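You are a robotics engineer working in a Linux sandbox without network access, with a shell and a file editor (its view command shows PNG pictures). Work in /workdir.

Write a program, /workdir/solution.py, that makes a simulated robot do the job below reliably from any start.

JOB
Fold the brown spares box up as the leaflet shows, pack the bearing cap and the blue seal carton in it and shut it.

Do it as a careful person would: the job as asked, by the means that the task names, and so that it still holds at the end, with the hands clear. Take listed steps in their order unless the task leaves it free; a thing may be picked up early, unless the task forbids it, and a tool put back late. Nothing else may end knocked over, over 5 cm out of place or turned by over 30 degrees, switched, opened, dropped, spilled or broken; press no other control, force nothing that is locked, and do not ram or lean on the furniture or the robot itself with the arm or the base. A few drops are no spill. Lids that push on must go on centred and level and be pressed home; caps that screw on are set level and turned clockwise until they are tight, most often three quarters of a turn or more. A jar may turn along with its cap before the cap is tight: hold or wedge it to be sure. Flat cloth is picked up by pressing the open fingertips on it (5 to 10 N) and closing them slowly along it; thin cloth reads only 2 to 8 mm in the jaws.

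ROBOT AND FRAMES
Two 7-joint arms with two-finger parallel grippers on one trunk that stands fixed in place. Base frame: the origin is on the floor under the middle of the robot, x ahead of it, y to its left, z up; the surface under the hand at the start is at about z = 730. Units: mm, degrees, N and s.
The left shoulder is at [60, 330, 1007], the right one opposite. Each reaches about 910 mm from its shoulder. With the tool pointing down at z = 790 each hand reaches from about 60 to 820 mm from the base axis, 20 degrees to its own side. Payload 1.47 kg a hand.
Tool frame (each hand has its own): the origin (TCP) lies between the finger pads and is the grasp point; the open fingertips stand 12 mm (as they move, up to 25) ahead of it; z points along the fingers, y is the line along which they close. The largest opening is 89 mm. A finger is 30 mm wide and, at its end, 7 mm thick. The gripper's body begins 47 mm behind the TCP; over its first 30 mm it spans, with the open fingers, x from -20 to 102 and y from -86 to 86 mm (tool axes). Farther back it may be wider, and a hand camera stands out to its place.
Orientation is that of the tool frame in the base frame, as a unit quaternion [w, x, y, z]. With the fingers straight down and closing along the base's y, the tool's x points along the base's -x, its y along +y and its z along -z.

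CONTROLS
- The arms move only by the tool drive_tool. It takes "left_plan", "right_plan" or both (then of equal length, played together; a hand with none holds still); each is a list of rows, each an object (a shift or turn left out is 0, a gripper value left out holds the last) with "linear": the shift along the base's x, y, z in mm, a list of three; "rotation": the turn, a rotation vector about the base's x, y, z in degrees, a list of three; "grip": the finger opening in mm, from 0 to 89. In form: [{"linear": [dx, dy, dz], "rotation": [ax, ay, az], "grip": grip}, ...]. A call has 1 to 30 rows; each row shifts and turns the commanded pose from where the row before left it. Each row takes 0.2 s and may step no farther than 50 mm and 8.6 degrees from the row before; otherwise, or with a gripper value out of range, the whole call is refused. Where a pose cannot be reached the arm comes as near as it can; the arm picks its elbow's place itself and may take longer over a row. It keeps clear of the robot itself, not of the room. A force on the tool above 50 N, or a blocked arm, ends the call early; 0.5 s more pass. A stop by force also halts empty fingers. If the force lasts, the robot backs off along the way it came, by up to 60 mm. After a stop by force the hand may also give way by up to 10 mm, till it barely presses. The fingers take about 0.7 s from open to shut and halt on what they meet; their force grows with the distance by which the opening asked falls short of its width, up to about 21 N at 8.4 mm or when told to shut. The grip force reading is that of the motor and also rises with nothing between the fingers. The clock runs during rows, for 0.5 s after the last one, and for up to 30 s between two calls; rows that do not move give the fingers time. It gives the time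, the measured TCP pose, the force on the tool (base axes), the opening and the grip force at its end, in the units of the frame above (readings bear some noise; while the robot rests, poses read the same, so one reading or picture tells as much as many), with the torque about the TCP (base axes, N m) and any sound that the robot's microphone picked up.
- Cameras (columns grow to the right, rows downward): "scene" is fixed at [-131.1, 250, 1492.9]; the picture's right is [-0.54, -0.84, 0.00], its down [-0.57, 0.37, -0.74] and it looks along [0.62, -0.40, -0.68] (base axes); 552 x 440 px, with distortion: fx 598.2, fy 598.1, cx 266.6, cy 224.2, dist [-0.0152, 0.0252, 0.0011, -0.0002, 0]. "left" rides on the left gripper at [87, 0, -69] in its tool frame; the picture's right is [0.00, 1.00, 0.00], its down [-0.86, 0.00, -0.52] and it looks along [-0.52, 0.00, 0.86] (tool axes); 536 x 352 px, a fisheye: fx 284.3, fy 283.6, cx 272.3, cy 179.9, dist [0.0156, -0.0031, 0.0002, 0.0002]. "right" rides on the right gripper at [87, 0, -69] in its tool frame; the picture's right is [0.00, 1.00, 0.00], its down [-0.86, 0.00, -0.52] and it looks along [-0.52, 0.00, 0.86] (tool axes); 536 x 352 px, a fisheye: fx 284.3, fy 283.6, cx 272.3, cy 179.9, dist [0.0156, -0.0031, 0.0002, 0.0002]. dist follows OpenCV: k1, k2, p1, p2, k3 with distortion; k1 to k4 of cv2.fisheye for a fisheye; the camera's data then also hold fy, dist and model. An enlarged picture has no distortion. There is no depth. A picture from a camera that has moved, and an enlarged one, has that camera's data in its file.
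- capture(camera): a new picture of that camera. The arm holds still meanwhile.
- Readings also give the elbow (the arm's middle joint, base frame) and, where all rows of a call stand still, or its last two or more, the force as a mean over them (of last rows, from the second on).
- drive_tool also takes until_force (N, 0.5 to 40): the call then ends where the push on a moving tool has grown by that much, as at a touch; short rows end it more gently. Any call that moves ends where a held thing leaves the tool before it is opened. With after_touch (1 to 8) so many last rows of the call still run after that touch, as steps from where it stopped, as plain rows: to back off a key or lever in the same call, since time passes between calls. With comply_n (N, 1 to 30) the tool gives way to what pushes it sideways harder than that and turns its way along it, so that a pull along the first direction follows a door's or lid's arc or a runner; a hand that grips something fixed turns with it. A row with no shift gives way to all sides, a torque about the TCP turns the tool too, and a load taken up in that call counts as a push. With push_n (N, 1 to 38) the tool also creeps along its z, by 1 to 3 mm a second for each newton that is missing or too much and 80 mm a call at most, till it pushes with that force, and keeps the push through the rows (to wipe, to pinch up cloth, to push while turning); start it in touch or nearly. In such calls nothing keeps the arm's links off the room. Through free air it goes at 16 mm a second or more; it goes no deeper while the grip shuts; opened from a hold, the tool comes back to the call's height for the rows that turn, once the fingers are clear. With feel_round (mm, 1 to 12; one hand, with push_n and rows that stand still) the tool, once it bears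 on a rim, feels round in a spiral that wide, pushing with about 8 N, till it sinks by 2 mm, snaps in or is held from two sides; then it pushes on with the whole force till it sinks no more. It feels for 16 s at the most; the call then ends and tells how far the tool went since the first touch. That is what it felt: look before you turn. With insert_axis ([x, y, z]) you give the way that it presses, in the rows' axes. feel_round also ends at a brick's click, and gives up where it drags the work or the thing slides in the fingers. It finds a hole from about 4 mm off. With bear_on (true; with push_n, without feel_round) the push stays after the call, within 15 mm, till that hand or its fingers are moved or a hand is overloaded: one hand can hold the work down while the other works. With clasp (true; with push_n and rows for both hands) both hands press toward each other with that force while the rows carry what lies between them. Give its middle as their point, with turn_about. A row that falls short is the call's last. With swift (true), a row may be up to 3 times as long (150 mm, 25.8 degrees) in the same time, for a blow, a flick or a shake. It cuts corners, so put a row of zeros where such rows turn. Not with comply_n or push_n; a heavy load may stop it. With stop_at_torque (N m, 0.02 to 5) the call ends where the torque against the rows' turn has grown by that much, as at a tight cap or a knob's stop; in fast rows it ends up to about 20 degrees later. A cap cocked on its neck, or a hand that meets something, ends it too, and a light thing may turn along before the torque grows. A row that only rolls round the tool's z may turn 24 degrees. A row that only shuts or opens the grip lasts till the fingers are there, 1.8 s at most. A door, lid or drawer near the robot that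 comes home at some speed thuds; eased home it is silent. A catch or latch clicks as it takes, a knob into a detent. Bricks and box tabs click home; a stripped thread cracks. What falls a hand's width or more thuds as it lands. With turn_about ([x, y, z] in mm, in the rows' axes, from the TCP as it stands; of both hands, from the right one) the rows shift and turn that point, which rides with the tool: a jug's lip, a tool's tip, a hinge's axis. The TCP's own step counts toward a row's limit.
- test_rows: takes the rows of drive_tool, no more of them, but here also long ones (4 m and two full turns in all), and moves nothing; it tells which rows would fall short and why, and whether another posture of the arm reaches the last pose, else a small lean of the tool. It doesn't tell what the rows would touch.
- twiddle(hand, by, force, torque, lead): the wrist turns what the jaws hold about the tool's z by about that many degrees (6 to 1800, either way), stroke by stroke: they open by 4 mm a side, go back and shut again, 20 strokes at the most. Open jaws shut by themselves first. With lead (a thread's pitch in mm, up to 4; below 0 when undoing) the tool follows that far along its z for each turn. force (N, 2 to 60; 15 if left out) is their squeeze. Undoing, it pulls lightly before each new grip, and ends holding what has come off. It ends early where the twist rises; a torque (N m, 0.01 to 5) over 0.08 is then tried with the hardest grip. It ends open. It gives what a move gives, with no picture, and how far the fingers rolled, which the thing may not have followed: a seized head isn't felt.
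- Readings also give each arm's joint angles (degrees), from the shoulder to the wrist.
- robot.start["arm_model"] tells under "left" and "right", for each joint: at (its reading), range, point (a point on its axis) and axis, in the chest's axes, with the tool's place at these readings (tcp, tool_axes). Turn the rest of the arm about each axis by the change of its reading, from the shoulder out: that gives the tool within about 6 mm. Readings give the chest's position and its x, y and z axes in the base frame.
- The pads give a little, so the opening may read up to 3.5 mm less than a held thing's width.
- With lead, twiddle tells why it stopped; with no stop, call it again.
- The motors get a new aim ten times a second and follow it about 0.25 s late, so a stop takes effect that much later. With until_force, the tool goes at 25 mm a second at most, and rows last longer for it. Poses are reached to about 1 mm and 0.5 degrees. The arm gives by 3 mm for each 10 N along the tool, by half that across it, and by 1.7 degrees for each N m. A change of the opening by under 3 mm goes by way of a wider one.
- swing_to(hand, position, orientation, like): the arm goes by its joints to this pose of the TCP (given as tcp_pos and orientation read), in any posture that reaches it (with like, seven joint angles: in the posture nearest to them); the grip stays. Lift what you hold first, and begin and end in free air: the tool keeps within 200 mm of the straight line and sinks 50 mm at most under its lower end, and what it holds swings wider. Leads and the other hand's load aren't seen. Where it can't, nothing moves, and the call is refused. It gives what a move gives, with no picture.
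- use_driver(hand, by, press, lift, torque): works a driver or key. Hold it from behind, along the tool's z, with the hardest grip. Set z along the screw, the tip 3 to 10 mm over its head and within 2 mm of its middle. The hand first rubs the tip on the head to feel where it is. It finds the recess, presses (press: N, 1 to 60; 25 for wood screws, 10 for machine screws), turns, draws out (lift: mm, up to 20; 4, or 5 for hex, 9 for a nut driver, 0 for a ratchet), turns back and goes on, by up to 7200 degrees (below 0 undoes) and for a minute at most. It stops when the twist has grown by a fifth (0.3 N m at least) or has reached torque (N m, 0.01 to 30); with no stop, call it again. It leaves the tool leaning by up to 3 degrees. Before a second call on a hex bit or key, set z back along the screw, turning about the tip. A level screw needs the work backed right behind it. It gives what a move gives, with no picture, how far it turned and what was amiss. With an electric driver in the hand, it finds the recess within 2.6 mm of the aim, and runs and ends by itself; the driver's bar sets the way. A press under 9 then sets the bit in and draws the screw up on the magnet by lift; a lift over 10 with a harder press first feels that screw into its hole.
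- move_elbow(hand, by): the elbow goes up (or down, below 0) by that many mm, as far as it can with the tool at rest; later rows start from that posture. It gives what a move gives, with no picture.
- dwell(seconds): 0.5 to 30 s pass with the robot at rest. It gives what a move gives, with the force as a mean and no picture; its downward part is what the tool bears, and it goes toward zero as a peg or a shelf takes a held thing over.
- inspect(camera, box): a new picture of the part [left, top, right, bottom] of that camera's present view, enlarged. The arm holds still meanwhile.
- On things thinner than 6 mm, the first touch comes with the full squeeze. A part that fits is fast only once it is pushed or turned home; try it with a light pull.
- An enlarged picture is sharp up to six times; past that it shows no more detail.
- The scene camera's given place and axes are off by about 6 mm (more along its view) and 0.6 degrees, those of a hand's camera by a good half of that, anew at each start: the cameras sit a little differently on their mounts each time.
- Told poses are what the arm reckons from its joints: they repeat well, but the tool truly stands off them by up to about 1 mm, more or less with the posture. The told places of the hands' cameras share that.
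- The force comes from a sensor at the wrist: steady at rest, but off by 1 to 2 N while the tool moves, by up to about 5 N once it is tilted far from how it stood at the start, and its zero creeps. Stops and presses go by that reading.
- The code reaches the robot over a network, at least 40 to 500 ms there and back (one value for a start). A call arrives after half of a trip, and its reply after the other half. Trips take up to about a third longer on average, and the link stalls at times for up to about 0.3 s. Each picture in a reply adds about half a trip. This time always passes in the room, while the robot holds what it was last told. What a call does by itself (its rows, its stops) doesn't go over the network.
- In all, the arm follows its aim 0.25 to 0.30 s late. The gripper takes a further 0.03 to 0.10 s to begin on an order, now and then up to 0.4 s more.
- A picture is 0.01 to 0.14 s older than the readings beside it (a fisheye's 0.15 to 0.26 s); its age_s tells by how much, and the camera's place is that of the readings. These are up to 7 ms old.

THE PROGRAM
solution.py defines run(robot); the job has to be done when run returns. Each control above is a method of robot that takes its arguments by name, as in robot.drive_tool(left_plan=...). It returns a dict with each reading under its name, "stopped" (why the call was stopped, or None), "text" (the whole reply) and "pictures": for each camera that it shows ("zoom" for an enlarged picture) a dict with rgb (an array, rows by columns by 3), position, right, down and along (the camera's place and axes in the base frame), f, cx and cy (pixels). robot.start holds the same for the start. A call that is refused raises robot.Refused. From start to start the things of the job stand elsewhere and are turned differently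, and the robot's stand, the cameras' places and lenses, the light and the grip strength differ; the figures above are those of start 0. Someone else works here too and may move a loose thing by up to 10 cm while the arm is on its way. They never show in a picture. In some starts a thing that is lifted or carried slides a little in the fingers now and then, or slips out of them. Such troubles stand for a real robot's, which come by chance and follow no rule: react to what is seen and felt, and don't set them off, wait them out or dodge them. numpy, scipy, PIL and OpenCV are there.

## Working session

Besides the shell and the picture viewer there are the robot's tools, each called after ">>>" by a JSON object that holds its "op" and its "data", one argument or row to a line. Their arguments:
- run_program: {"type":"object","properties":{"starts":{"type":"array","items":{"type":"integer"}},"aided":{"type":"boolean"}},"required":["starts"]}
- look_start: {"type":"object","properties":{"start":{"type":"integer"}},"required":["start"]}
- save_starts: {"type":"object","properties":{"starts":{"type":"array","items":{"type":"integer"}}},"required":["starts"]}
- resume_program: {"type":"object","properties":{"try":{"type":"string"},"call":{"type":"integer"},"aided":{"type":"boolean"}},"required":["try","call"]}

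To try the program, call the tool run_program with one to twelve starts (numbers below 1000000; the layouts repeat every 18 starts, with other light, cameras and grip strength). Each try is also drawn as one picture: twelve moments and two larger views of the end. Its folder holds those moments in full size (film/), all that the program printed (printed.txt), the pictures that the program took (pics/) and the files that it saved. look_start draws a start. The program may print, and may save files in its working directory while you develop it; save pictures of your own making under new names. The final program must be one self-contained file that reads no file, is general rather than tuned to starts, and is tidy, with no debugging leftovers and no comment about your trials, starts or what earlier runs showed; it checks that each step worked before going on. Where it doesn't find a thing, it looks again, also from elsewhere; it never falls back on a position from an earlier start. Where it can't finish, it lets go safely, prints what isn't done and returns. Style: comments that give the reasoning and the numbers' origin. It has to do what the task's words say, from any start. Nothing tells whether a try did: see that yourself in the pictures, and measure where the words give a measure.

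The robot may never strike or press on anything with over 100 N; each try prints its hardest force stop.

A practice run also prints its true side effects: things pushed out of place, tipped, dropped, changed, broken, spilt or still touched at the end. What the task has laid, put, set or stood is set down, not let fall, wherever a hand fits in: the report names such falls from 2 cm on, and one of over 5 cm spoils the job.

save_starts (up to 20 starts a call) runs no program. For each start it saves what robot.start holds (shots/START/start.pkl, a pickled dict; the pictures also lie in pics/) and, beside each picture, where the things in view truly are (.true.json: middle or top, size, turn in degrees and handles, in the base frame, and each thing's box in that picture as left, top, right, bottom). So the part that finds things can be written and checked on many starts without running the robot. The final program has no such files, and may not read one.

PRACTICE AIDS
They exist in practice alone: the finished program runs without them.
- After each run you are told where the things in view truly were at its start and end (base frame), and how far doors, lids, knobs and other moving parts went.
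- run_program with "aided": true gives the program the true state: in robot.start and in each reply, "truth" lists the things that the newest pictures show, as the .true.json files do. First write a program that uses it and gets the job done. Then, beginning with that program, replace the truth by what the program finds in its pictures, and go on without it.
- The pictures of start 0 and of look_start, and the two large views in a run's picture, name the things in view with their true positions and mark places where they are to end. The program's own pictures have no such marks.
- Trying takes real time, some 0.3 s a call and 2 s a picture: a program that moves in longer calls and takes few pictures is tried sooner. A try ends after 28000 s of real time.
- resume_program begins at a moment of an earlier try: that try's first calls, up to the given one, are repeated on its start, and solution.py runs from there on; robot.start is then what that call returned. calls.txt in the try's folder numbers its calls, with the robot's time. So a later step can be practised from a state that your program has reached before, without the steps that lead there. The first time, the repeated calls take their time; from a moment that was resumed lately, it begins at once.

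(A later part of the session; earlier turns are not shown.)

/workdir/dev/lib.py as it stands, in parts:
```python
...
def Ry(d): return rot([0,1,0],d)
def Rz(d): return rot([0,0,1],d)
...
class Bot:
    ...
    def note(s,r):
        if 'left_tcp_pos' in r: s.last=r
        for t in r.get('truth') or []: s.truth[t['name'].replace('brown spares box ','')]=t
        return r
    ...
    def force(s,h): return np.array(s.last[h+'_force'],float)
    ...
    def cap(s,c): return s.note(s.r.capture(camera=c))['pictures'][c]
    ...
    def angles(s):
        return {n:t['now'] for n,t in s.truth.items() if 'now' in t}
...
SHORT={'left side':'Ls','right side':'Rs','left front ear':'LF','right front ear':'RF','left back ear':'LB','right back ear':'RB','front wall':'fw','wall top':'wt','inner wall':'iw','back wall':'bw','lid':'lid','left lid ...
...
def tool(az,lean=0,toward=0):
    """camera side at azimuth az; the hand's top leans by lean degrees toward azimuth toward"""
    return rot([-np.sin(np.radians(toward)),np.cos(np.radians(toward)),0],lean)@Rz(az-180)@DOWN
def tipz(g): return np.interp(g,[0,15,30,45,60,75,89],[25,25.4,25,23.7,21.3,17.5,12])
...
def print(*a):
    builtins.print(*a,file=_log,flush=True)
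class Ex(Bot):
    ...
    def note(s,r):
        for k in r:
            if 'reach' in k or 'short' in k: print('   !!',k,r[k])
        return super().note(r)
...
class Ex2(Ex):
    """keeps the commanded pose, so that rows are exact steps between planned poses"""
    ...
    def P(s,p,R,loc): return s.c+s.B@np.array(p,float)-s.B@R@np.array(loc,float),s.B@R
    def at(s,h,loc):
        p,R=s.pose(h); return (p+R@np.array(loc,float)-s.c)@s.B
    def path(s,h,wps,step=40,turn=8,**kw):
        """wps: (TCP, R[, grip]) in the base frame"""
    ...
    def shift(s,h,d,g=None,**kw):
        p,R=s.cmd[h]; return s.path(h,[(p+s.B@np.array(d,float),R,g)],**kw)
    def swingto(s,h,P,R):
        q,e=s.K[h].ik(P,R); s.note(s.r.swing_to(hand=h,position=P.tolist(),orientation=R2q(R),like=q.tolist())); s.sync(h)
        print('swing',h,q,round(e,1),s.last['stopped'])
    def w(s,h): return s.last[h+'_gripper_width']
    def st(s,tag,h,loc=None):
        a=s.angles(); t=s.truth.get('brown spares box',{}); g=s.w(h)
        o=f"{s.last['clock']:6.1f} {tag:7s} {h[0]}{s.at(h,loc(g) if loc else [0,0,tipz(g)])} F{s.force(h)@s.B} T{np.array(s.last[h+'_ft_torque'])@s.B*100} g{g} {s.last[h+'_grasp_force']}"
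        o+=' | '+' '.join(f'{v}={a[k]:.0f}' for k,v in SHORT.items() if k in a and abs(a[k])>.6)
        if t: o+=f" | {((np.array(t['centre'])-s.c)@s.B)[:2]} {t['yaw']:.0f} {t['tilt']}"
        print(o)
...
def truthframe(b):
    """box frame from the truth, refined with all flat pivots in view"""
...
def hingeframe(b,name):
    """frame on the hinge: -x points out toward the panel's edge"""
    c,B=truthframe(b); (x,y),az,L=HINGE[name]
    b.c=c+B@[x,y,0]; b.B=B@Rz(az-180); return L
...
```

View /workdir/tmp/sc0.png

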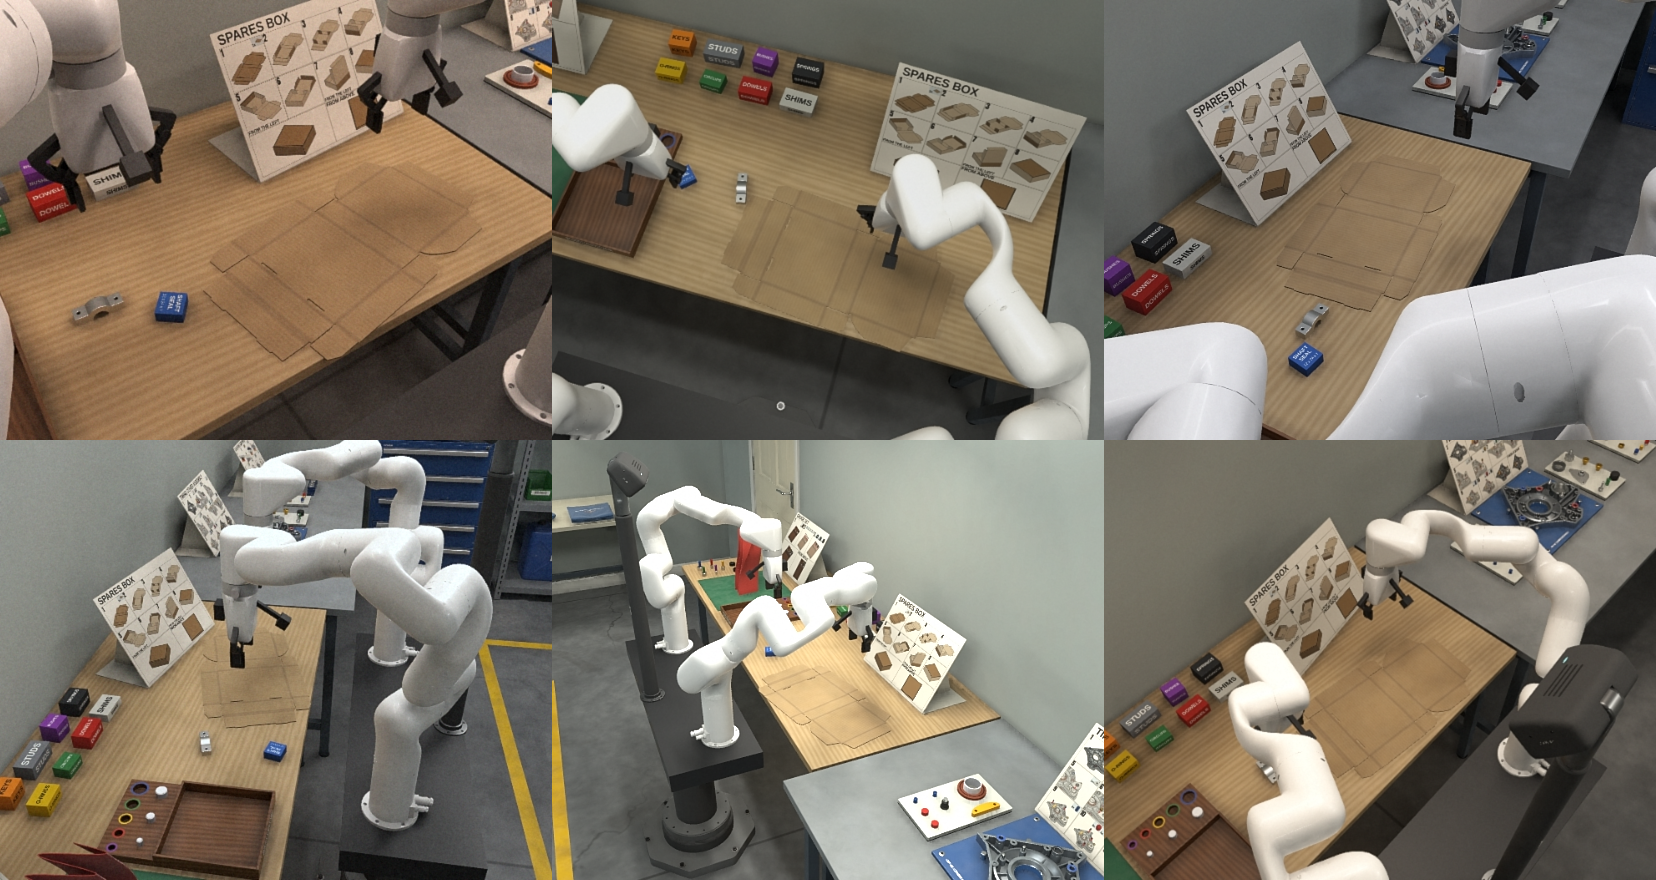

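```bash
cd /workdir && cat >> dev/lib.py <<'EOF'
def hold(b,h,p,N,R,bias=(0,0)):
    """press with shut fingers on box-frame point p"""
    loc=[-15*np.sign(R[2,0]) if abs(R[2,0])>.05 else 0,0,24.5]
    b.swingto(h,*b.P([p[0],p[1],120],R,loc))
    b.path(h,[(*b.P([p[0],p[1],10],R,loc),0)],step=25); F0=b.force(h)
    b.shift(h,[0,0,-14],step=2,until_force=3)
    for i in range(6):
        F=(b.force(h)-F0)@b.B-[bias[0],bias[1],0]
        if abs(F[2]-N)<2 and np.hypot(*F[:2])<2: break
        b.shift(h,[F[0]/2,F[1]/2,-(N-F[2])/3.2],step=3); b.st('hold',h,lambda g:loc)
EOF
cat > solution.py <<'EOF'
import sys; sys.path.insert(0,'/workdir/dev')
from lib import *
def scoop(b,h,name,y,camside,l1,l2,back,top,pre=4,lift=11):
    L=hingeframe(b,name); print(name,l1,l2,back,top)
    g=70
    def RR(lean,al,yaw=0): return Rz(yaw)@Ry(-al)@tool(90*camside,lean,-90*camside)
    f=1 if RR(0,0)[0,1]<0 else -1
    A=np.array([-15*np.sign(l1),f*g/2,tipz(g)-.5]); Bc=A*[-1,1,1]
    sB=np.sign((RR(0,0)@(Bc-A))[1])
    yw=3*sB  # B stands off the edge
    locA=lambda w:A+[0,f*(w-g)/2,0]
    R=RR(l1,3.5,yw)
    b.swingto(h,*b.P([-L-4,y,120],R,A))
    b.path(h,[(*b.P([-L-4,y,6],R,A),g)],step=25); F0=b.force(h); print('F0',F0@b.B)
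    b.shift(h,[0,0,-10],step=2,until_force=2); b.st('table',h,locA)
    b.shift(h,[0,0,.4]); b.st('up',h,locA)
    b.shift(h,[12,0,0],step=2,until_force=4); b.st('edge',h,locA)
    e=b.at(h,locA(b.w(h))); F=(b.force(h)-F0)@b.B
    pre=(8+F[0])/1.1; z0=e[2]; print('pre',pre)
    def arc(th,pre): return np.array([e[0]+L-(L-pre)*np.cos(np.radians(th)),y,z0+(L-pre)*np.sin(np.radians(th))])
    b.path(h,[b.P(arc(0,pre),R,A)]); b.st('pre',h,locA)
    b.path(h,[b.P(arc(lift/2,pre),R,A)],step=2); b.st('lift',h,locA)
    b.path(h,[b.P(arc(lift,pre),R,A)],step=2); b.st('lift',h,locA)
    for k in (1/3,2/3,1):
        ks=[k-2/9,k-1/9,k]
        b.path(h,[b.P(arc(lift+2*kk,pre),RR(l1+(l2-l1)*kk,3.5+3*kk,yw),A) for kk in ks]); b.st('roll',h,locA)
    R=RR(l2,6.5,yw)
    # contact goes over to the pad's other side, at the same height
    dB=R@(Bc-A); up=-R[:,2]; C=Bc+np.array([0,0,-1])*(-dB[2]/up[2]); locC=lambda w:C+[0,f*(w-g)/2,0]
    print('C',C,Bc); y=y+(R@(C-A))[1]
    b.path(h,[b.P(arc(lift+4,pre),RR(l2,8,-yw),C)]); b.st('yaw',h,locC)
    for ths in ((20,25,30),(35,40,45),(50,55,60),(68,76,84),(90,95,100),(104,108,top)):
        b.path(h,[b.P(arc(t,np.interp(t,[15,30,60],[pre,pre,2])),RR(l2,np.interp(t,[15,30,60,90],[8,back,back,0]),-yw),C) for t in ths]); b.st(f'th{ths[-1]}',h,locC)
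        if b.angles().get(name,9)<2: break
    for i in range(3):
        b.note(b.r.dwell(seconds=3)); b.st('dwell',h,locC)
    for i in range(8):
        b.shift(h,[-3.5,0,0]); b.st('back',h,locC)
    b.shift(h,[0,0,80]); b.st('off',h,locC)
    for i in range(2):
        b.note(b.r.dwell(seconds=5)); b.st('dwell',h,locC)
def run(robot):
    b=Ex2(robot); b.c,b.B=truthframe(b)
    hold(b,'left',(15,45),27,tool(-60,20,120))
    b.cap('scene')
    scoop(b,'right','right side',-50,1,25,-18,15,112)
    b.cap('scene')
EOF
```

```text
(no output)
```

>>> {"op": "run_program", "data": {
  "starts": [9],
  "aided": true
}}

```text
start 9: the program crashed; ended at 0 s after 1 calls; force stops 0; side effects: none; picture: runs/017_start9/film.png
truly, at the start (base frame, mm): brown spares box middle [441.0, -4.0, 731.0], turned 171.0 degrees; bearing cap middle [689.0, 107.0, 742.0], turned -1.0 degrees; brown spares box inside top [441.0, -5.0, 733.0], turned 171.0 degrees; blue seal carton middle [508.0, 283.0, 741.0], turned 109.0 degrees; brown spares box back wall middle [423.0, -115.0, 731.0], turned to -0.0 degrees (shut 90.0, open 0.0); brown spares box left back ear middle [549.0, -134.0, 731.0], turned to 0.0 degrees (shut 90.0, open 0.0); brown spares box lid middle [406.0, -220.0, 731.0], turned to 0.0 degrees (shut 90.0, open 0.0); brown spares box left side middle [567.0, -24.0, 731.0], turned to 0.0 degrees (shut 90.0, open 0.0); brown spares box left lid wing middle [521.0, -242.0, 731.0], turned to 0.0 degrees (shut 90.0, open 0.0); brown spares box right back ear middle [298.0, -94.0, 731.0], turned to 0.0 degrees (shut 90.0, open 0.0); brown spares box right lid wing middle [290.0, -205.0, 731.0], turned to 0.0 degrees (shut 90.0, open 0.0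); brown spares box right side middle [315.0, 16.0, 731.0], turned to 0.0 degrees (shut 90.0, open 0.0); brown spares box inner wall middle [468.0, 164.0, 731.0], turned to -0.0 degrees (shut 90.0, open 0.0); brown spares box wall top middle [463.0, 136.0, 731.0], turned to -0.0 degrees (shut 90.0, open 0.0); brown spares box front wall middle [459.0, 107.0, 731.0], turned to -0.0 degrees (shut 90.0, open 0.0); brown spares box lid flap middle [390.0, -321.0, 731.0], turned to 0.0 degrees (shut 90.0, open 0.0)
truly, at the end (base frame, mm): brown spares box middle [441.0, -4.0, 731.0], turned 171.0 degrees; bearing cap middle [689.0, 107.0, 742.0], turned -1.0 degrees; brown spares box inside top [441.0, -5.0, 733.0], turned 171.0 degrees; blue seal carton middle [508.0, 283.0, 741.0], turned 109.0 degrees; brown spares box back wall middle [423.0, -115.0, 731.0], turned to -0.0 degrees (shut 90.0, open 0.0); brown spares box left back ear middle [549.0, -134.0, 731.0], turned to 0.0 degrees (shut 90.0, open 0.0); brown spares box lid middle [406.0, -220.0, 731.0], turned to 0.0 degrees (shut 90.0, open 0.0); brown spares box left side middle [567.0, -24.0, 731.0], turned to 0.0 degrees (shut 90.0, open 0.0); brown spares box left lid wing middle [521.0, -242.0, 731.0], turned to 0.0 degrees (shut 90.0, open 0.0); brown spares box right back ear middle [298.0, -94.0, 731.0], turned to 0.0 degrees (shut 90.0, open 0.0); brown spares box right lid wing middle [290.0, -205.0, 731.0], turned to 0.0 degrees (shut 90.0, open 0.0); brown spares box right side middle [315.0, 16.0, 731.0], turned to 0.0 degrees (shut 90.0, open 0.0); brown spares box inner wall middle [468.0, 164.0, 731.0], turned to -0.0 degrees (shut 90.0, open 0.0); brown spares box wall top middle [463.0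, 136.0, 731.0], turned to -0.0 degrees (shut 90.0, open 0.0); brown spares box front wall middle [459.0, 107.0, 731.0], turned to -0.0 degrees (shut 90.0, open 0.0); brown spares box lid flap middle [390.0, -321.0, 731.0], turned to 0.0 degrees (shut 90.0, open 0.0)
truly, parts that move: brown spares box back wall turns from 90 (shut) to 0 (open) degrees: -0 at the start, -0 to -0 on the way, -0 at the end; brown spares box left back ear turns from 90 (shut) to 0 (open) degrees: 0 at the start, 0 to 0 on the way, 0 at the end; brown spares box lid turns from 90 (shut) to 0 (open) degrees: 0 at the start, 0 to 0 on the way, 0 at the end; brown spares box left side turns from 90 (shut) to 0 (open) degrees: 0 at the start, 0 to 0 on the way, 0 at the end; brown spares box left lid wing turns from 90 (shut) to 0 (open) degrees: 0 at the start, 0 to 0 on the way, 0 at the end; brown spares box right back ear turns from 90 (shut) to 0 (open) degrees: 0 at the start, 0 to 0 on the way, 0 at the end; brown spares box right lid wing turns from 90 (shut) to 0 (open) degrees: 0 at the start, 0 to 0 on the way, 0 at the end; brown spares box right side turns from 90 (shut) to 0 (open) degrees: 0 at the start, 0 to 0 on the way, 0 at the end
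Traceback (most recent call last):
  File "solution.py", line 44, in run
    hold(b,'left',(15,45),27,tool(-60,20,120))
    ~~~~^^^^^^^^^^^^^^^^^^^^^^^^^^^^^^^^^^^^^^
  File "/workdir/dev/lib.py", line 206, in hold
    b.swingto(h,*b.P([p[0],p[1],120],R,loc))
    ~~~~~~~~~^^^^^^^^^^^^^^^^^^^^^^^^^^^^^^^
  File "/workdir/dev/lib.py", line 176, in swingto
    q,e=s.K[h].ik(P,R); s.note(s.r.swing_to(hand=h,position=P.tolist(),orientation=R2q(R),like=q.tolist())); s.sync(h)
                               ~~~~~~~~~~~~^^^^^^^^^^^^^^^^^^^^^^^^^^^^^^^^^^^^^^^^^^^^^^^^^^^^^^^^^^^^^^^
Refused: it found no way there; nothing moved
```

```bash
cd /workdir && cat $(ls -d runs/* | tail -1)/log.txt | sed 's/ T\[[^]]*\]//' | cut -c1-150
```

```text
(no output)
```

```bash
cd /workdir && python3 -c "
import sys; sys.path.insert(0,'dev')
from lib import *
import builtins
for s in range(18):
    st=pickle.load(open(f'shots/{s}/start.pkl','rb')); builtins.print(s,st['left_tcp_pos'],st['right_tcp_pos'],st['left_joint angles'],st['right_joint angles'])
builtins.print(st['arm_model']['left']['range'])
"; cat runs/011_start9/calls.txt | head -8 | cut -c1-300
```

```text
0 [449.9, 109.1, 1042.3] [466.4, -363.7, 966.7] [32.3, -6.1, -2.6, 111.2, -0.3, 74.9, -150.2] [75.3, -38.4, -67.1, 127.0, -36.6, 73.8, -154.7]
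1 [541.5, 303.7, 1003.2] [567.6, -205.6, 970.9] [106.1, -41.8, -80.9, 106.7, -41.5, 83.5, -145.9] [-52.6, 41.4, 86.8, 101.4, -42.2, 79.3, -137.4]
2 [406.6, 529.9, 1052.2] [430.8, -316.5, 1065.3] [-29.0, -15.3, -0.8, 118.7, -0.2, 76.6, 150.3] [60.7, -32.6, -44.4, 120.6, -22.3, 84.4, -156.6]
3 [412.8, 209.0, 1052.2] [438.1, -151.6, 1071.0] [37.8, -21.6, -15.7, 123.4, -5.8, 77.5, -155.6] [86.1, -20.9, -50.8, 112.1, -16.4, 81.8, -140.4]
4 [432.8, 164.8, 997.8] [578.9, -298.3, 966.7] [39.1, -13.3, -13.9, 125.4, -3.4, 67.6, -153.1] [116.2, -44.9, -90.8, 102.2, -45.3, 80.7, -145.6]
5 [433.3, 163.9, 1067.7] [579.3, -322.4, 980.5] [39.7, -14.2, -13.7, 114.7, -3.4, 79.1, -152.9] [113.6, -45.4, -88.9, 100.8, -45.9, 83.1, -148.0]
6 [433.5, 163.0, 1005.0] [433.6, -276.9, 995.5] [39.3, -13.3, -13.9, 124.2, -3.4, 68.7, -153.0] [74.7, -36.6, -54.3, 129.6, -29.9, 75.9, -145.5]
7 [520.7, 117.8, 963.8] [479.0, -342.4, 1034.0] [12.1, 7.5, 13.2, 108.7, -1.9, 64.0, -154.0] [-76.2, -29.1, 61.0, 116.9, 25.7, 79.4, 156.3]
8 [390.3, 25.5, 1060.8] [464.4, -362.6, 1056.8] [33.5, -6.1, 8.6, 108.2, 1.0, 77.7, -138.2] [-60.7, -22.5, 46.7, 116.5, 16.5, 79.8, 160.7]
9 [429.2, 247.1, 1039.0] [449.0, -111.6, 993.8] [70.6, -30.8, -46.2, 123.7, -22.1, 79.6, -146.9] [29.0, -5.4, 0.3, 118.5, 0.0, 66.9, -150.7]
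10 [512.8, 185.5, 971.1] [481.0, -232.7, 1012.2] [8.1, 1.0, 9.7, 115.1, -0.2, 63.9, -162.2] [96.2, -32.9, -68.3, 117.1, -31.0, 78.2, -141.4]
11 [454.4, 451.7, 1003.4] [551.0, -15.2, 977.6] [-56.3, -15.1, 35.6, 123.5, 9.3, 69.2, 155.0] [11.6, 23.8, 26.6, 86.4, -11.0, 72.3, -140.5]
12 [421.9, 190.8, 1037.6] [492.2, -309.0, 979.7] [38.8, -18.5, -15.3, 123.3, -5.0, 74.6, -154.4] [82.6, -27.2, -69.9, 121.7, -27.2, 70.4, -155.2]
13 [437.2, 152.9, 1047.5] [535.1, -340.0, 982.9] [40.2, -12.5, -13.5, 116.5, -3.0, 75.7, -152.1] [-98.7, -27.7, 85.4, 112.2, 29.1, 72.5, 156.6]
14 [425.1, 183.8, 1001.4] [416.7, -201.3, 1053.3] [38.6, -16.4, -15.0, 127.5, -4.5, 68.5, -154.2] [80.6, -32.1, -47.1, 121.3, -23.2, 82.3, -138.6]
15 [466.2, 648.8, 994.9] [608.3, -268.2, 971.8] [-35.1, 8.0, -3.2, 102.7, 0.5, 69.4, 141.5] [-52.1, 43.1, 81.1, 93.8, -43.1, 81.1, -146.1]
16 [424.4, 324.0, 1071.4] [448.0, -116.0, 987.8] [75.6, -44.7, -50.5, 119.3, -32.9, 92.4, -146.7] [31.9, -5.8, -2.9, 119.9, -0.3, 65.9, -150.9]
17 [455.7, 81.2, 985.5] [374.1, -273.2, 1071.4] [28.3, -1.0, 3.9, 115.0, 0.1, 66.0, -147.8] [72.7, -47.1, -40.5, 126.5, -28.5, 92.4, -138.7]
[[-175.0, 175.0], [-116.0, 118.0], [-175.0, 175.0], [-3.0, 181.0], [-175.0, 175.0], [-95.0, 178.0], [-175.0, 175.0]]
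1 3.9 s swing_to
2 6.4 s swing_to
3 8.2 s drive_tool
4 10.6 s drive_tool
5 12.4 s drive_tool
6 14.1 s drive_tool
7 15.1 s drive_tool
8 17.9 s drive_tool
```

```bash
cd /workdir && python3 - <<'EOF'
s=open('solution.py').read()
s=s.replace("    hold(b,'left'","    b.swingto('right',np.array([380,-330,950.]),tool(45))\n    hold(b,'left'")
open('solution.py','w').write(s)
EOF
cat > dev/log.sh <<'EOF'
#!/bin/bash
cat $(ls -d /workdir/runs/* | tail -1)/log.txt | sed 's/ T\[[^]]*\]//' | cut -c1-${1:-150}
EOF
chmod +x dev/log.sh
```

```text
(no output)
```

>>> {"op": "run_program", "data": {
  "starts": [9],
  "aided": true
}}

```text
start 9: the program ran to its end; ended at 68 s after 39 calls; force stops 0; side effects: spares box is still touched; picture: runs/018_start9/film.png
truly, at the start (base frame, mm): brown spares box middle [441.0, -4.0, 731.0], turned 171.0 degrees; bearing cap middle [689.0, 107.0, 742.0], turned -1.0 degrees; brown spares box inside top [441.0, -5.0, 733.0], turned 171.0 degrees; blue seal carton middle [508.0, 283.0, 741.0], turned 109.0 degrees; brown spares box back wall middle [423.0, -115.0, 731.0], turned to -0.0 degrees (shut 90.0, open 0.0); brown spares box left back ear middle [549.0, -134.0, 731.0], turned to 0.0 degrees (shut 90.0, open 0.0); brown spares box lid middle [406.0, -220.0, 731.0], turned to 0.0 degrees (shut 90.0, open 0.0); brown spares box left side middle [567.0, -24.0, 731.0], turned to 0.0 degrees (shut 90.0, open 0.0); brown spares box left lid wing middle [521.0, -242.0, 731.0], turned to 0.0 degrees (shut 90.0, open 0.0); brown spares box right back ear middle [298.0, -94.0, 731.0], turned to 0.0 degrees (shut 90.0, open 0.0); brown spares box right lid wing middle [290.0, -205.0, 731.0], turned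 to 0.0 degrees (shut 90.0, open 0.0); brown spares box right side middle [315.0, 16.0, 731.0], turned to 0.0 degrees (shut 90.0, open 0.0); brown spares box inner wall middle [468.0, 164.0, 731.0], turned to -0.0 degrees (shut 90.0, open 0.0); brown spares box wall top middle [463.0, 136.0, 731.0], turned to -0.0 degrees (shut 90.0, open 0.0); brown spares box front wall middle [459.0, 107.0, 731.0], turned to -0.0 degrees (shut 90.0, open 0.0); brown spares box lid flap middle [390.0, -321.0, 731.0], turned to 0.0 degrees (shut 90.0, open 0.0)
truly, at the end (base frame, mm): brown spares box middle [443.0, -4.0, 731.0], turned 171.0 degrees; bearing cap middle [689.0, 107.0, 742.0], turned -1.0 degrees; brown spares box inside top [443.0, -6.0, 733.0], turned 171.0 degrees; blue seal carton middle [508.0, 283.0, 741.0], turned 109.0 degrees; brown spares box front wall middle [461.0, 107.0, 731.0], turned to 0.0 degrees (shut 90.0, open 0.0); brown spares box wall top middle [466.0, 135.0, 732.0], turned to -0.0 degrees (shut 90.0, open 0.0); brown spares box left side middle [569.0, -24.0, 732.0], turned to 0.0 degrees (shut 90.0, open 0.0); brown spares box right side middle [318.0, 16.0, 732.0], turned to 0.2 degrees (shut 90.0, open 0.0); brown spares box inner wall middle [470.0, 163.0, 732.0], turned to -0.0 degrees (shut 90.0, open 0.0); brown spares box left front ear middle [586.0, 87.0, 732.0], turned to 0.0 degrees (shut 90.0, open 0.0); brown spares box right back ear middle [300.0, -94.0, 732.0], turned to 0.0 degrees (shut 90.0, open 0.0); brown spares box back wall middle [426.0, -115.0, 731.0], turned to 0.0 degrees (shut 90.0, open 0.0); brown spares box right front ear middle [336.0, 127.0, 732.0], turned to 0.0 degrees (shut 90.0, open 0.0); brown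 spares box left back ear middle [551.0, -134.0, 732.0], turned to 0.0 degrees (shut 90.0, open 0.0); brown spares box right lid wing middle [293.0, -205.0, 731.0], turned to 0.0 degrees (shut 90.0, open 0.0); brown spares box lid middle [409.0, -221.0, 731.0], turned to -0.0 degrees (shut 90.0, open 0.0)
truly, parts that move: brown spares box back wall turns from 90 (shut) to 0 (open) degrees: -0 at the start, -0 to -0 on the way, 0 at the end; brown spares box left back ear turns from 90 (shut) to 0 (open) degrees: 0 at the start, 0 to 0 on the way, 0 at the end; brown spares box lid turns from 90 (shut) to 0 (open) degrees: 0 at the start, 0 to 0 on the way, -0 at the end; brown spares box left side turns from 90 (shut) to 0 (open) degrees: 0 at the start, 0 to 0 on the way, 0 at the end; brown spares box left lid wing turns from 90 (shut) to 0 (open) degrees: 0 at the start, 0 to 0 on the way, 0 at the end; brown spares box right back ear turns from 90 (shut) to 0 (open) degrees: 0 at the start, 0 to 0 on the way, 0 at the end; brown spares box right lid wing turns from 90 (shut) to 0 (open) degrees: 0 at the start, 0 to 0 on the way, 0 at the end; brown spares box right side turns from 90 (shut) to 0 (open) degrees: 0 at the start, 0 to 0.2 on the way, 0.2 at the end
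```

```bash
/workdir/dev/log.sh
```

```text
swing right [ -0.  -28.7   0.  146.7   0.   62.  -45. ] 0.0 None
swing left [ 33.8   4.5   0.1 132.9  24.6  28.3 -55.6] 0.0 None
  11.0 hold    l[15.1 45.2  2.2] F[-7.2  2.7 16.8] g0.0 15.8 |  | [ 0. -0.] 171 0
  12.2 hold    l[15.1 45.3  2.2] F[-3.   0.5 19.2] g0.0 16.1 |  | [ 0. -0.] 171 0
  13.2 hold    l[15.1 45.3  2.2] F[-3.5  0.8 23.9] g0.0 15.7 |  | [ 0. -0.] 171 0
  14.2 hold    l[15.1 45.1  2.1] F[-2.1  1.7 25.2] g0.0 16.4 |  | [ 0. -0.] 171 0
  15.3 hold    l[15.1 45.   2.2] F[-0.  -1.2 25. ] g0.0 15.9 |  | [ 0. -0.] 171 0
  16.3 hold    l[15.2 45.1  2.2] F[-1.6 -0.1 26.2] g0.0 15.8 |  | [ 0. -0.] 171 0
right side 25 -18 15 112
swing right [ 49.7 -16.4  -0.1 158.2  36.4  18.8 -67.6] 0.0 None
F0 [-1.2  0.  -0.3]
  22.5 table   r[-55.3 -50.7  -0.7] F[-1.4  0.1  0.9] g69.9 0.1 |  | [101.5  -0.1] 171 0
  23.5 up      r[-55.2 -50.8  -0.8] F[-1.1  0.2  0.8] g69.9 0.5 |  | [101.5  -0.1] 171 0
  24.9 edge    r[-54.9 -50.6  -0.7] F[-1.6  0.1  1. ] g69.9 0.2 |  | [101.5  -0.1] 171 0
pre 6.884750673839943
  25.9 pre     r[-55.  -50.5  -1.1] F[-11.1  -0.8   1.9] g72.5 5.8 |  | [102.5   0.1] 171 0
  27.3 lift    r[-47.2 -49.8   3.7] F[-1.5  0.3  0. ] g69.9 0.1 |  | [103.5   0.3] 171 0
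  28.8 lift    r[-46.8 -49.    7.9] F[-1.1  0.2  0. ] g69.9 0.1 |  | [103.5   0.3] 171 0
  30.2 roll    r[-46.7 -50.9   8.4] F[-0.3  0.1  0. ] g69.9 0.1 |  | [103.5   0.3] 171 0
  31.6 roll    r[-46.4 -50.4   8.5] F[ 0.3 -0.1  0.1] g69.9 0.0 |  | [103.5   0.3] 171 0
   !! right hand out of reach, approached as far as the arm can row 2 (row 2: the arm would meet the other arm; short by 2.0 mm and 5.0 degrees)
  32.8 roll    r[-46.4 -49.2   9.7] F[ 0.4 -0.1  0.4] g69.9 0.1 |  | [103.5   0.3] 171 0
C [ 15.  -35.    8.5] [ 15.  -35.   18.3]
  33.9 yaw     r[-46.1 -18.2  16.2] F[0.3 0.4 0.4] g69.9 0.0 |  | [103.5   0.3] 171 0
  35.4 th30    r[-42.4 -18.9  26.6] F[0.4 0.3 0.1] g69.9 0.0 |  | [103.5   0.3] 171 0
  39.1 dwell   r[-42.4 -18.8  26.5] F[0.4 0.2 0.1] g69.9 0.0 |  | [103.5   0.3] 171 0
  42.9 dwell   r[-42.4 -18.8  26.5] F[0.4 0.2 0.1] g69.9 0.1 |  | [103.5   0.3] 171 0
  46.7 dwell   r[-42.4 -18.8  26.5] F[0.3 0.1 0.2] g69.9 0.0 |  | [103.5   0.3] 171 0
  47.7 back    r[-45.8 -18.5  26.5] F[0.5 0.1 0.2] g69.9 0.1 |  | [103.5   0.3] 171 0
  48.7 back    r[-48.9 -18.4  26.6] F[ 0.4 -0.   0.4] g69.9 0.0 |  | [103.5   0.3] 171 0
  49.7 back    r[-52.6 -19.2  26.4] F[0.4 0.1 0.2] g69.9 0.0 |  | [103.5   0.3] 171 0
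  50.8 back    r[-56.8 -18.4  26.3] F[0.5 0.1 0. ] g69.9 0.0 |  | [103.5   0.3] 171 0
  51.8 back    r[-60.1 -17.7  26.4] F[ 0.6 -0.   0.1] g69.9 0.1 |  | [103.5   0.3] 171 0
  52.8 back    r[-63.7 -18.8  26.5] F[0.4 0.1 0.2] g69.9 0.0 |  | [103.5   0.3] 171 0
  53.8 back    r[-67.1 -18.1  26.6] F[0.7 0.1 0.3] g69.9 0.1 |  | [103.5   0.3] 171 0
  54.9 back    r[-70.5 -17.9  26.5] F[0.6 0.1 0.1] g69.9 0.1 |  | [103.5   0.3] 171 0
  56.1 off     r[-70.6 -18.5 106.5] F[0.5 0.1 0.1] g69.9 0.1 |  | [103.5   0.3] 171 0
  61.9 dwell   r[-70.7 -18.5 106.4] F[0.3 0.  0.1] g69.9 0.0 |  | [103.5   0.3] 171 0
  67.6 dwell   r[-70.7 -18.5 106.4] F[ 0.4 -0.   0.2] g69.9 0.1 |  | [103.5   0.3] 171 0
```

```bash
cd /workdir && ls runs/018_start9/film runs/018_start9/pics; cat runs/018_start9/calls.txt | head -22 | tr '\n' ';'; cat runs/018_start9/log.txt | sed -n 10,20p
```

```text
runs/018_start9/film:
00_0s.png
01_6s.png
02_16s.png
03_17s.png
04_22s.png
05_29s.png
06_39s.png
07_47s.png
08_52s.png
09_62s.png
10_68s.png
11_68s.png

runs/018_start9/pics:
000_left.json
000_left.png
000_right.json
000_right.png
000_scene.json
000_scene.png
014_scene.json
014_scene.png
050_scene.json
050_scene.png
1 3.0 s swing_to;2 5.8 s swing_to;3 7.6 s drive_tool;4 9.6 s drive_tool;5 11.0 s drive_tool;6 12.2 s drive_tool;7 13.2 s drive_tool;8 14.2 s drive_tool;9 15.3 s drive_tool;10 16.3 s drive_tool;11 16.6 s capture;12 18.7 s swing_to;13 20.5 s drive_tool;14 22.5 s drive_tool;15 23.5 s drive_tool;16 24.9 s drive_tool;17 25.9 s drive_tool;18 27.3 s drive_tool;19 28.8 s drive_tool;20 30.2 s drive_tool;21 31.6 s drive_tool;22 32.8 s drive_tool;swing right [ 49.7 -16.4  -0.1 158.2  36.4  18.8 -67.6] 0.0 None
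F0 [-1.2  0.  -0.3]
  22.5 table   r[-55.3 -50.7  -0.7] F[-1.4  0.1  0.9] T[ -0.4 -16.3  -6. ] g69.9 0.1 |  | [101.5  -0.1] 171 0
  23.5 up      r[-55.2 -50.8  -0.8] F[-1.1  0.2  0.8] T[ -1.6 -15.4  -6. ] g69.9 0.5 |  | [101.5  -0.1] 171 0
  24.9 edge    r[-54.9 -50.6  -0.7] F[-1.6  0.1  1. ] T[-4.8 -7.9 -6. ] g69.9 0.2 |  | [101.5  -0.1] 171 0
pre 6.884750673839943
  25.9 pre     r[-55.  -50.5  -1.1] F[-11.1  -0.8   1.9] T[ -8.3  13.9 -12. ] g72.5 5.8 |  | [102.5   0.1] 171 0
  27.3 lift    r[-47.2 -49.8   3.7] F[-1.5  0.3  0. ] T[ -5. -19.  -9.] g69.9 0.1 |  | [103.5   0.3] 171 0
  28.8 lift    r[-46.8 -49.    7.9] F[-1.1  0.2  0. ] T[ -2.5 -15.6  -8. ] g69.9 0.1 |  | [103.5   0.3] 171 0
  30.2 roll    r[-46.7 -50.9   8.4] F[-0.3  0.1  0. ] T[-1.3 -4.3 -2. ] g69.9 0.1 |  | [103.5   0.3] 171 0
  31.6 roll    r[-46.4 -50.4   8.5] F[ 0.3 -0.1  0.1] T[0.  6.1 1. ] g69.9 0.0 |  | [103.5   0.3] 171 0
```

View /workdir/runs/018_start9/film.png

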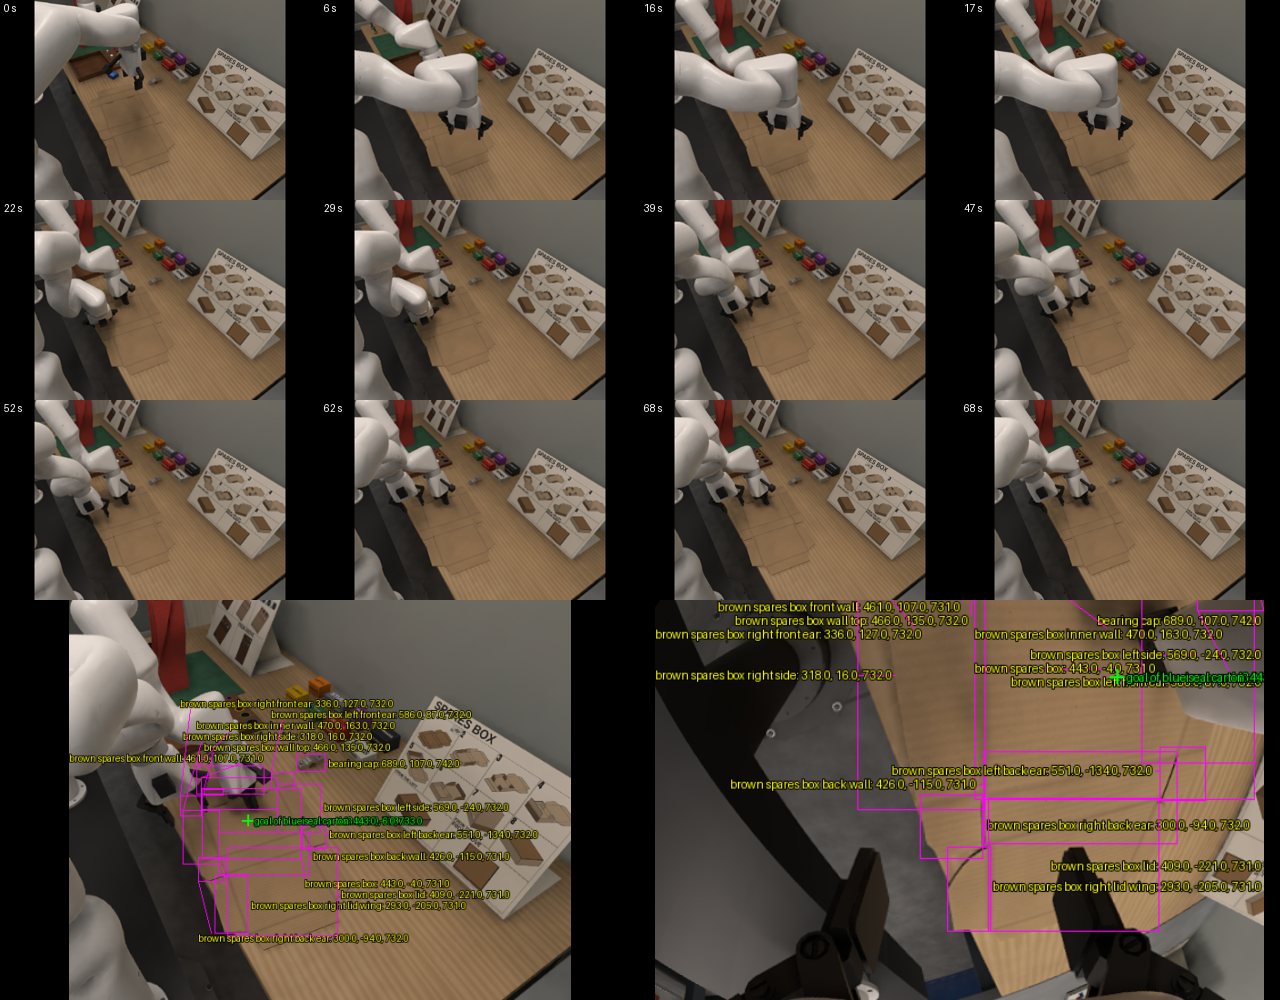

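```bash
cd /workdir && python3 - <<'EOF'
s=open('solution.py').read()
s=s[:s.index('def run')]+'''def run(robot):
    b=Ex2(robot); b.cap('scene')
    scoop(b,'right','left side',50,1,-25,18,15,112)
    b.cap('scene')
'''
open('solution.py','w').write(s)
EOF
```

```text
(no output)
```

>>> {"op": "resume_program", "data": {
  "try": "018_start9",
  "call": 11,
  "aided": true
}}

```text
start 9: the program ran to its end; ended at 71 s after 29 calls; force stops 0; side effects: spares box is still touched; picture: runs/019_start9/film.png
truly, at the start (base frame, mm): brown spares box middle [441.0, -4.0, 731.0], turned 171.0 degrees; bearing cap middle [689.0, 107.0, 742.0], turned -1.0 degrees; brown spares box inside top [441.0, -5.0, 733.0], turned 171.0 degrees; blue seal carton middle [508.0, 283.0, 741.0], turned 109.0 degrees; brown spares box back wall middle [423.0, -115.0, 731.0], turned to -0.0 degrees (shut 90.0, open 0.0); brown spares box left back ear middle [549.0, -134.0, 731.0], turned to 0.0 degrees (shut 90.0, open 0.0); brown spares box lid middle [406.0, -220.0, 731.0], turned to 0.0 degrees (shut 90.0, open 0.0); brown spares box left side middle [567.0, -24.0, 731.0], turned to 0.0 degrees (shut 90.0, open 0.0); brown spares box left lid wing middle [521.0, -242.0, 731.0], turned to 0.0 degrees (shut 90.0, open 0.0); brown spares box right back ear middle [298.0, -94.0, 731.0], turned to 0.0 degrees (shut 90.0, open 0.0); brown spares box right lid wing middle [290.0, -205.0, 731.0], turned to 0.0 degrees (shut 90.0, open 0.0); brown spares box right side middle [315.0, 16.0, 731.0], turned to 0.0 degrees (shut 90.0, open 0.0); brown spares box inner wall middle [468.0, 164.0, 731.0], turned to -0.0 degrees (shut 90.0, open 0.0); brown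 spares box wall top middle [463.0, 136.0, 731.0], turned to -0.0 degrees (shut 90.0, open 0.0); brown spares box front wall middle [459.0, 107.0, 731.0], turned to -0.0 degrees (shut 90.0, open 0.0); brown spares box lid flap middle [390.0, -321.0, 731.0], turned to 0.0 degrees (shut 90.0, open 0.0)
truly, at the end (base frame, mm): brown spares box middle [429.0, 1.0, 731.0], turned 169.0 degrees; bearing cap middle [689.0, 107.0, 742.0], turned -1.0 degrees; brown spares box inside top [428.0, 0.0, 733.0], turned 169.0 degrees; blue seal carton middle [508.0, 283.0, 741.0], turned 109.0 degrees; brown spares box front wall middle [450.0, 112.0, 732.0], turned to 0.0 degrees (shut 90.0, open 0.0); brown spares box left side middle [553.0, -23.0, 731.0], turned to 0.0 degrees (shut 90.0, open 0.0); brown spares box wall top middle [456.0, 140.0, 732.0], turned to -0.0 degrees (shut 90.0, open 0.0); brown spares box left front ear middle [575.0, 87.0, 732.0], turned to 0.0 degrees (shut 90.0, open 0.0); brown spares box inner wall middle [461.0, 168.0, 732.0], turned to -0.0 degrees (shut 90.0, open 0.0); brown spares box left back ear middle [532.0, -133.0, 732.0], turned to 0.0 degrees (shut 90.0, open 0.0); brown spares box back wall middle [407.0, -109.0, 731.0], turned to 0.0 degrees (shut 90.0, open 0.0); brown spares box right side middle [304.0, 26.0, 732.0], turned to 0.0 degrees (shut 90.0, open 0.0); brown spares box right front ear middle [326.0, 136.0, 732.0], turned to 0.0 degrees (shut 90.0, open 0.0); brown spares box right back ear middle [282.0, -84.0, 732.0], turned to 0.0 degrees (shut 90.0, open 0.0); brown spares box left lid wing middle [500.0, -239.0, 732.0], turned to 0.0 degrees (shut 90.0, open 0.0); brown spares box lid middle [386.0, -214.0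, 731.0], turned to -0.0 degrees (shut 90.0, open 0.0)
truly, parts that move: brown spares box back wall turns from 90 (shut) to 0 (open) degrees: -0 at the start, -0 to -0 on the way, 0 at the end; brown spares box left back ear turns from 90 (shut) to 0 (open) degrees: 0 at the start, 0 to 0 on the way, 0 at the end; brown spares box lid turns from 90 (shut) to 0 (open) degrees: 0 at the start, 0 to 0 on the way, -0 at the end; brown spares box left side turns from 90 (shut) to 0 (open) degrees: 0 at the start, 0 to 1.3 on the way, 0 at the end; brown spares box left lid wing turns from 90 (shut) to 0 (open) degrees: 0 at the start, 0 to 0 on the way, 0 at the end; brown spares box right back ear turns from 90 (shut) to 0 (open) degrees: 0 at the start, 0 to 0 on the way, 0 at the end; brown spares box right lid wing turns from 90 (shut) to 0 (open) degrees: 0 at the start, 0 to 0 on the way, 0 at the end; brown spares box right side turns from 90 (shut) to 0 (open) degrees: 0 at the start, 0 to 0 on the way, 0 at the end
```

```bash
/workdir/dev/log.sh
```

```text
left side -25 18 15 112
swing right [ 21.7  17.6   0.1 114.7  35.1  41.5  99.3] 0.0 None
F0 [ 0.6 -0.   0.3]
  24.5 table   r[-55.8  50.4   0.8] F[ 1.2 -0.1  0.4] g69.9 0.0 |  | [101.5   0.1] 171 0
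  25.5 up      r[-56.   50.5   0.8] F[ 1.4 -0.1  0.5] g69.9 0.1 |  | [101.5   0.1] 171 0
  27.5 edge    r[-44.4  50.4   1.4] F[-0.3  0.2  0.1] g70.5 0.6 |  | [106.9  -2.1] 170 0
pre 6.407028275796058
  28.5 pre     r[-39.3  50.8   1.4] F[-0.4  0.4 -0.2] g70.5 0.7 |  | [112.   -2.3] 169 0
  29.9 lift    r[-37.1  49.9   5.2] F[ 1.  -0.   0.3] g69.9 0.0 | Ls=1 | [113.1  -3.1] 169 0
  31.4 lift    r[-37.   50.3   9.8] F[ 1.4 -0.2  0. ] g69.9 0.1 | Ls=1 | [113.1  -3.1] 169 0
  33.0 roll    r[-37.8  50.5  11. ] F[ 0.4 -0.1  0.1] g69.9 0.1 | Ls=1 | [113.1  -3.1] 169 0
  34.4 roll    r[-36.8  50.6  11.2] F[-0.2  0.3  0.2] g69.9 0.1 | Ls=1 | [113.1  -3.1] 169 0
  35.8 roll    r[-37.2  50.8  12. ] F[-0.9  0.8  0.9] g69.9 0.3 |  | [113.1  -3.1] 169 0
C [-15.  -35.    8.5] [-15.  -35.   18.3]
  37.0 yaw     r[-36.3  18.7  12.8] F[-0.5  0.1  1.5] g69.9 0.0 |  | [114.1  -3. ] 169 0
  38.4 th30    r[-30.8  19.6  22.6] F[-0.7  0.9 -3. ] g69.3 0.0 |  | [114.1  -3. ] 169 0
  42.1 dwell   r[-31.4  18.9  22.7] F[-0.7  1.6 -2.7] g69.6 0.0 |  | [114.1  -3. ] 169 0
  45.9 dwell   r[-31.4  18.9  22.7] F[-0.7  1.5 -2.5] g69.6 0.0 |  | [114.1  -3. ] 169 0
  49.7 dwell   r[-31.5  18.9  22.7] F[-0.7  1.6 -2.6] g69.6 0.1 |  | [114.1  -3. ] 169 0
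  50.7 back    r[-35.1  18.9  23.2] F[-0.5  1.3 -1.6] g69.6 0.1 |  | [114.1  -3. ] 169 0
  51.7 back    r[-38.5  19.5  24. ] F[-0.5  1.4 -0.4] g69.6 0.0 |  | [114.1  -3. ] 169 0
  52.7 back    r[-42.8  19.2  24. ] F[-0.7  0.5  0.8] g69.9 0.1 |  | [114.1  -3. ] 169 0
  53.8 back    r[-46.   19.5  24. ] F[-0.7  0.7  0.8] g69.9 0.1 |  | [114.1  -3. ] 169 0
  54.8 back    r[-49.4  18.6  23.6] F[-0.7  0.6  0.7] g69.9 0.1 |  | [114.1  -3. ] 169 0
  55.8 back    r[-52.6  19.   23.5] F[-0.7  0.8  0.8] g69.9 0.2 |  | [114.1  -3. ] 169 0
  56.8 back    r[-56.6  19.1  23.2] F[-0.6  0.7  0.5] g69.9 0.0 |  | [114.1  -3. ] 169 0
  57.8 back    r[-60.2  19.2  23.3] F[-0.5  0.7  0.9] g69.9 0.1 |  | [114.1  -3. ] 169 0
  59.2 off     r[-60.2  18.9 104.4] F[-0.9  0.6  1.1] g69.9 0.0 |  | [114.1  -3. ] 169 0
  65.0 dwell   r[-60.1  19.2 103.6] F[-0.6  0.9  0.8] g69.9 0.1 |  | [114.1  -3. ] 169 0
  70.8 dwell   r[-60.1  19.2 103.6] F[-0.8  0.9  0.7] g69.9 0.0 |  | [114.1  -3. ] 169 0
```

```bash
cd /workdir && cat >> dev/lib.py <<'EOF'
def hold(b,h,p,N,R,bias=(0,0)):
    loc=[-15*np.sign(R[2,0]) if abs(R[2,0])>.05 else 0,0,24.5]
    b.swingto(h,*b.P([p[0],p[1],120],R,loc))
    b.path(h,[(*b.P([p[0],p[1],10],R,loc),0)],step=25); F0=b.force(h)
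    b.shift(h,[0,0,-14],step=2,until_force=3); d=np.zeros(3)
    for i in range(4):
        b.note(b.r.drive_tool(**{h+'_plan':[{'linear':(b.B@d).tolist()}]+[{'linear':[0,0,0]}]*5},push_n=N,insert_axis=[0,0,-1],bear_on=True))
        F=(b.force(h)-F0)@b.B-[bias[0],bias[1],0]; b.st('hold',h,lambda g:loc)
        if abs(F[2]-N)<3 and np.hypot(*F[:2])<2: break
        d=np.array([F[0]/1.5,F[1]/1.5,0])
def _st(s,tag,h,loc=None):
    a=s.angles(); t=s.truth.get('brown spares box',{}); g=s.w(h); k='left' if h=='right' else 'right'
    o=f"{s.last['clock']:5.0f} {tag:6s} {h[0]}{s.at(h,loc(g) if loc else [0,0,tipz(g)])} F{s.force(h)@s.B} g{g} o{np.round(s.force(k)@s.B).astype(int)}"
    o+='|'+' '.join(f'{v}={a[k]:.0f}' for k,v in SHORT.items() if k in a and abs(a[k])>.6)
    if t: o+=f"|{np.round(((np.array(t['centre'])-s.c)@s.B)[:2]).astype(int)} {t['yaw']:.0f}"
    print(' '.join(o.split()))
Ex2.st=_st
EOF
python3 - <<'EOF'
s=open('solution.py').read()
s=s[:s.index('def run')]+'''def run(robot):
    b=Ex2(robot); b.c,b.B=truthframe(b)
    b.swingto('right',np.array([380,-330,950.]),tool(45))
    hold(b,'left',(0,45),28,tool(-60,20,120))
    b.cap('scene')
    scoop(b,'right','left side',50,1,-25,18,15,112)
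    b.cap('scene')
'''
s=s.replace("        if b.angles().get(name,9)<2: break","        if b.angles().get(name,9)<2: return")
open('solution.py','w').write(s)
EOF
```

```text
(no output)
```

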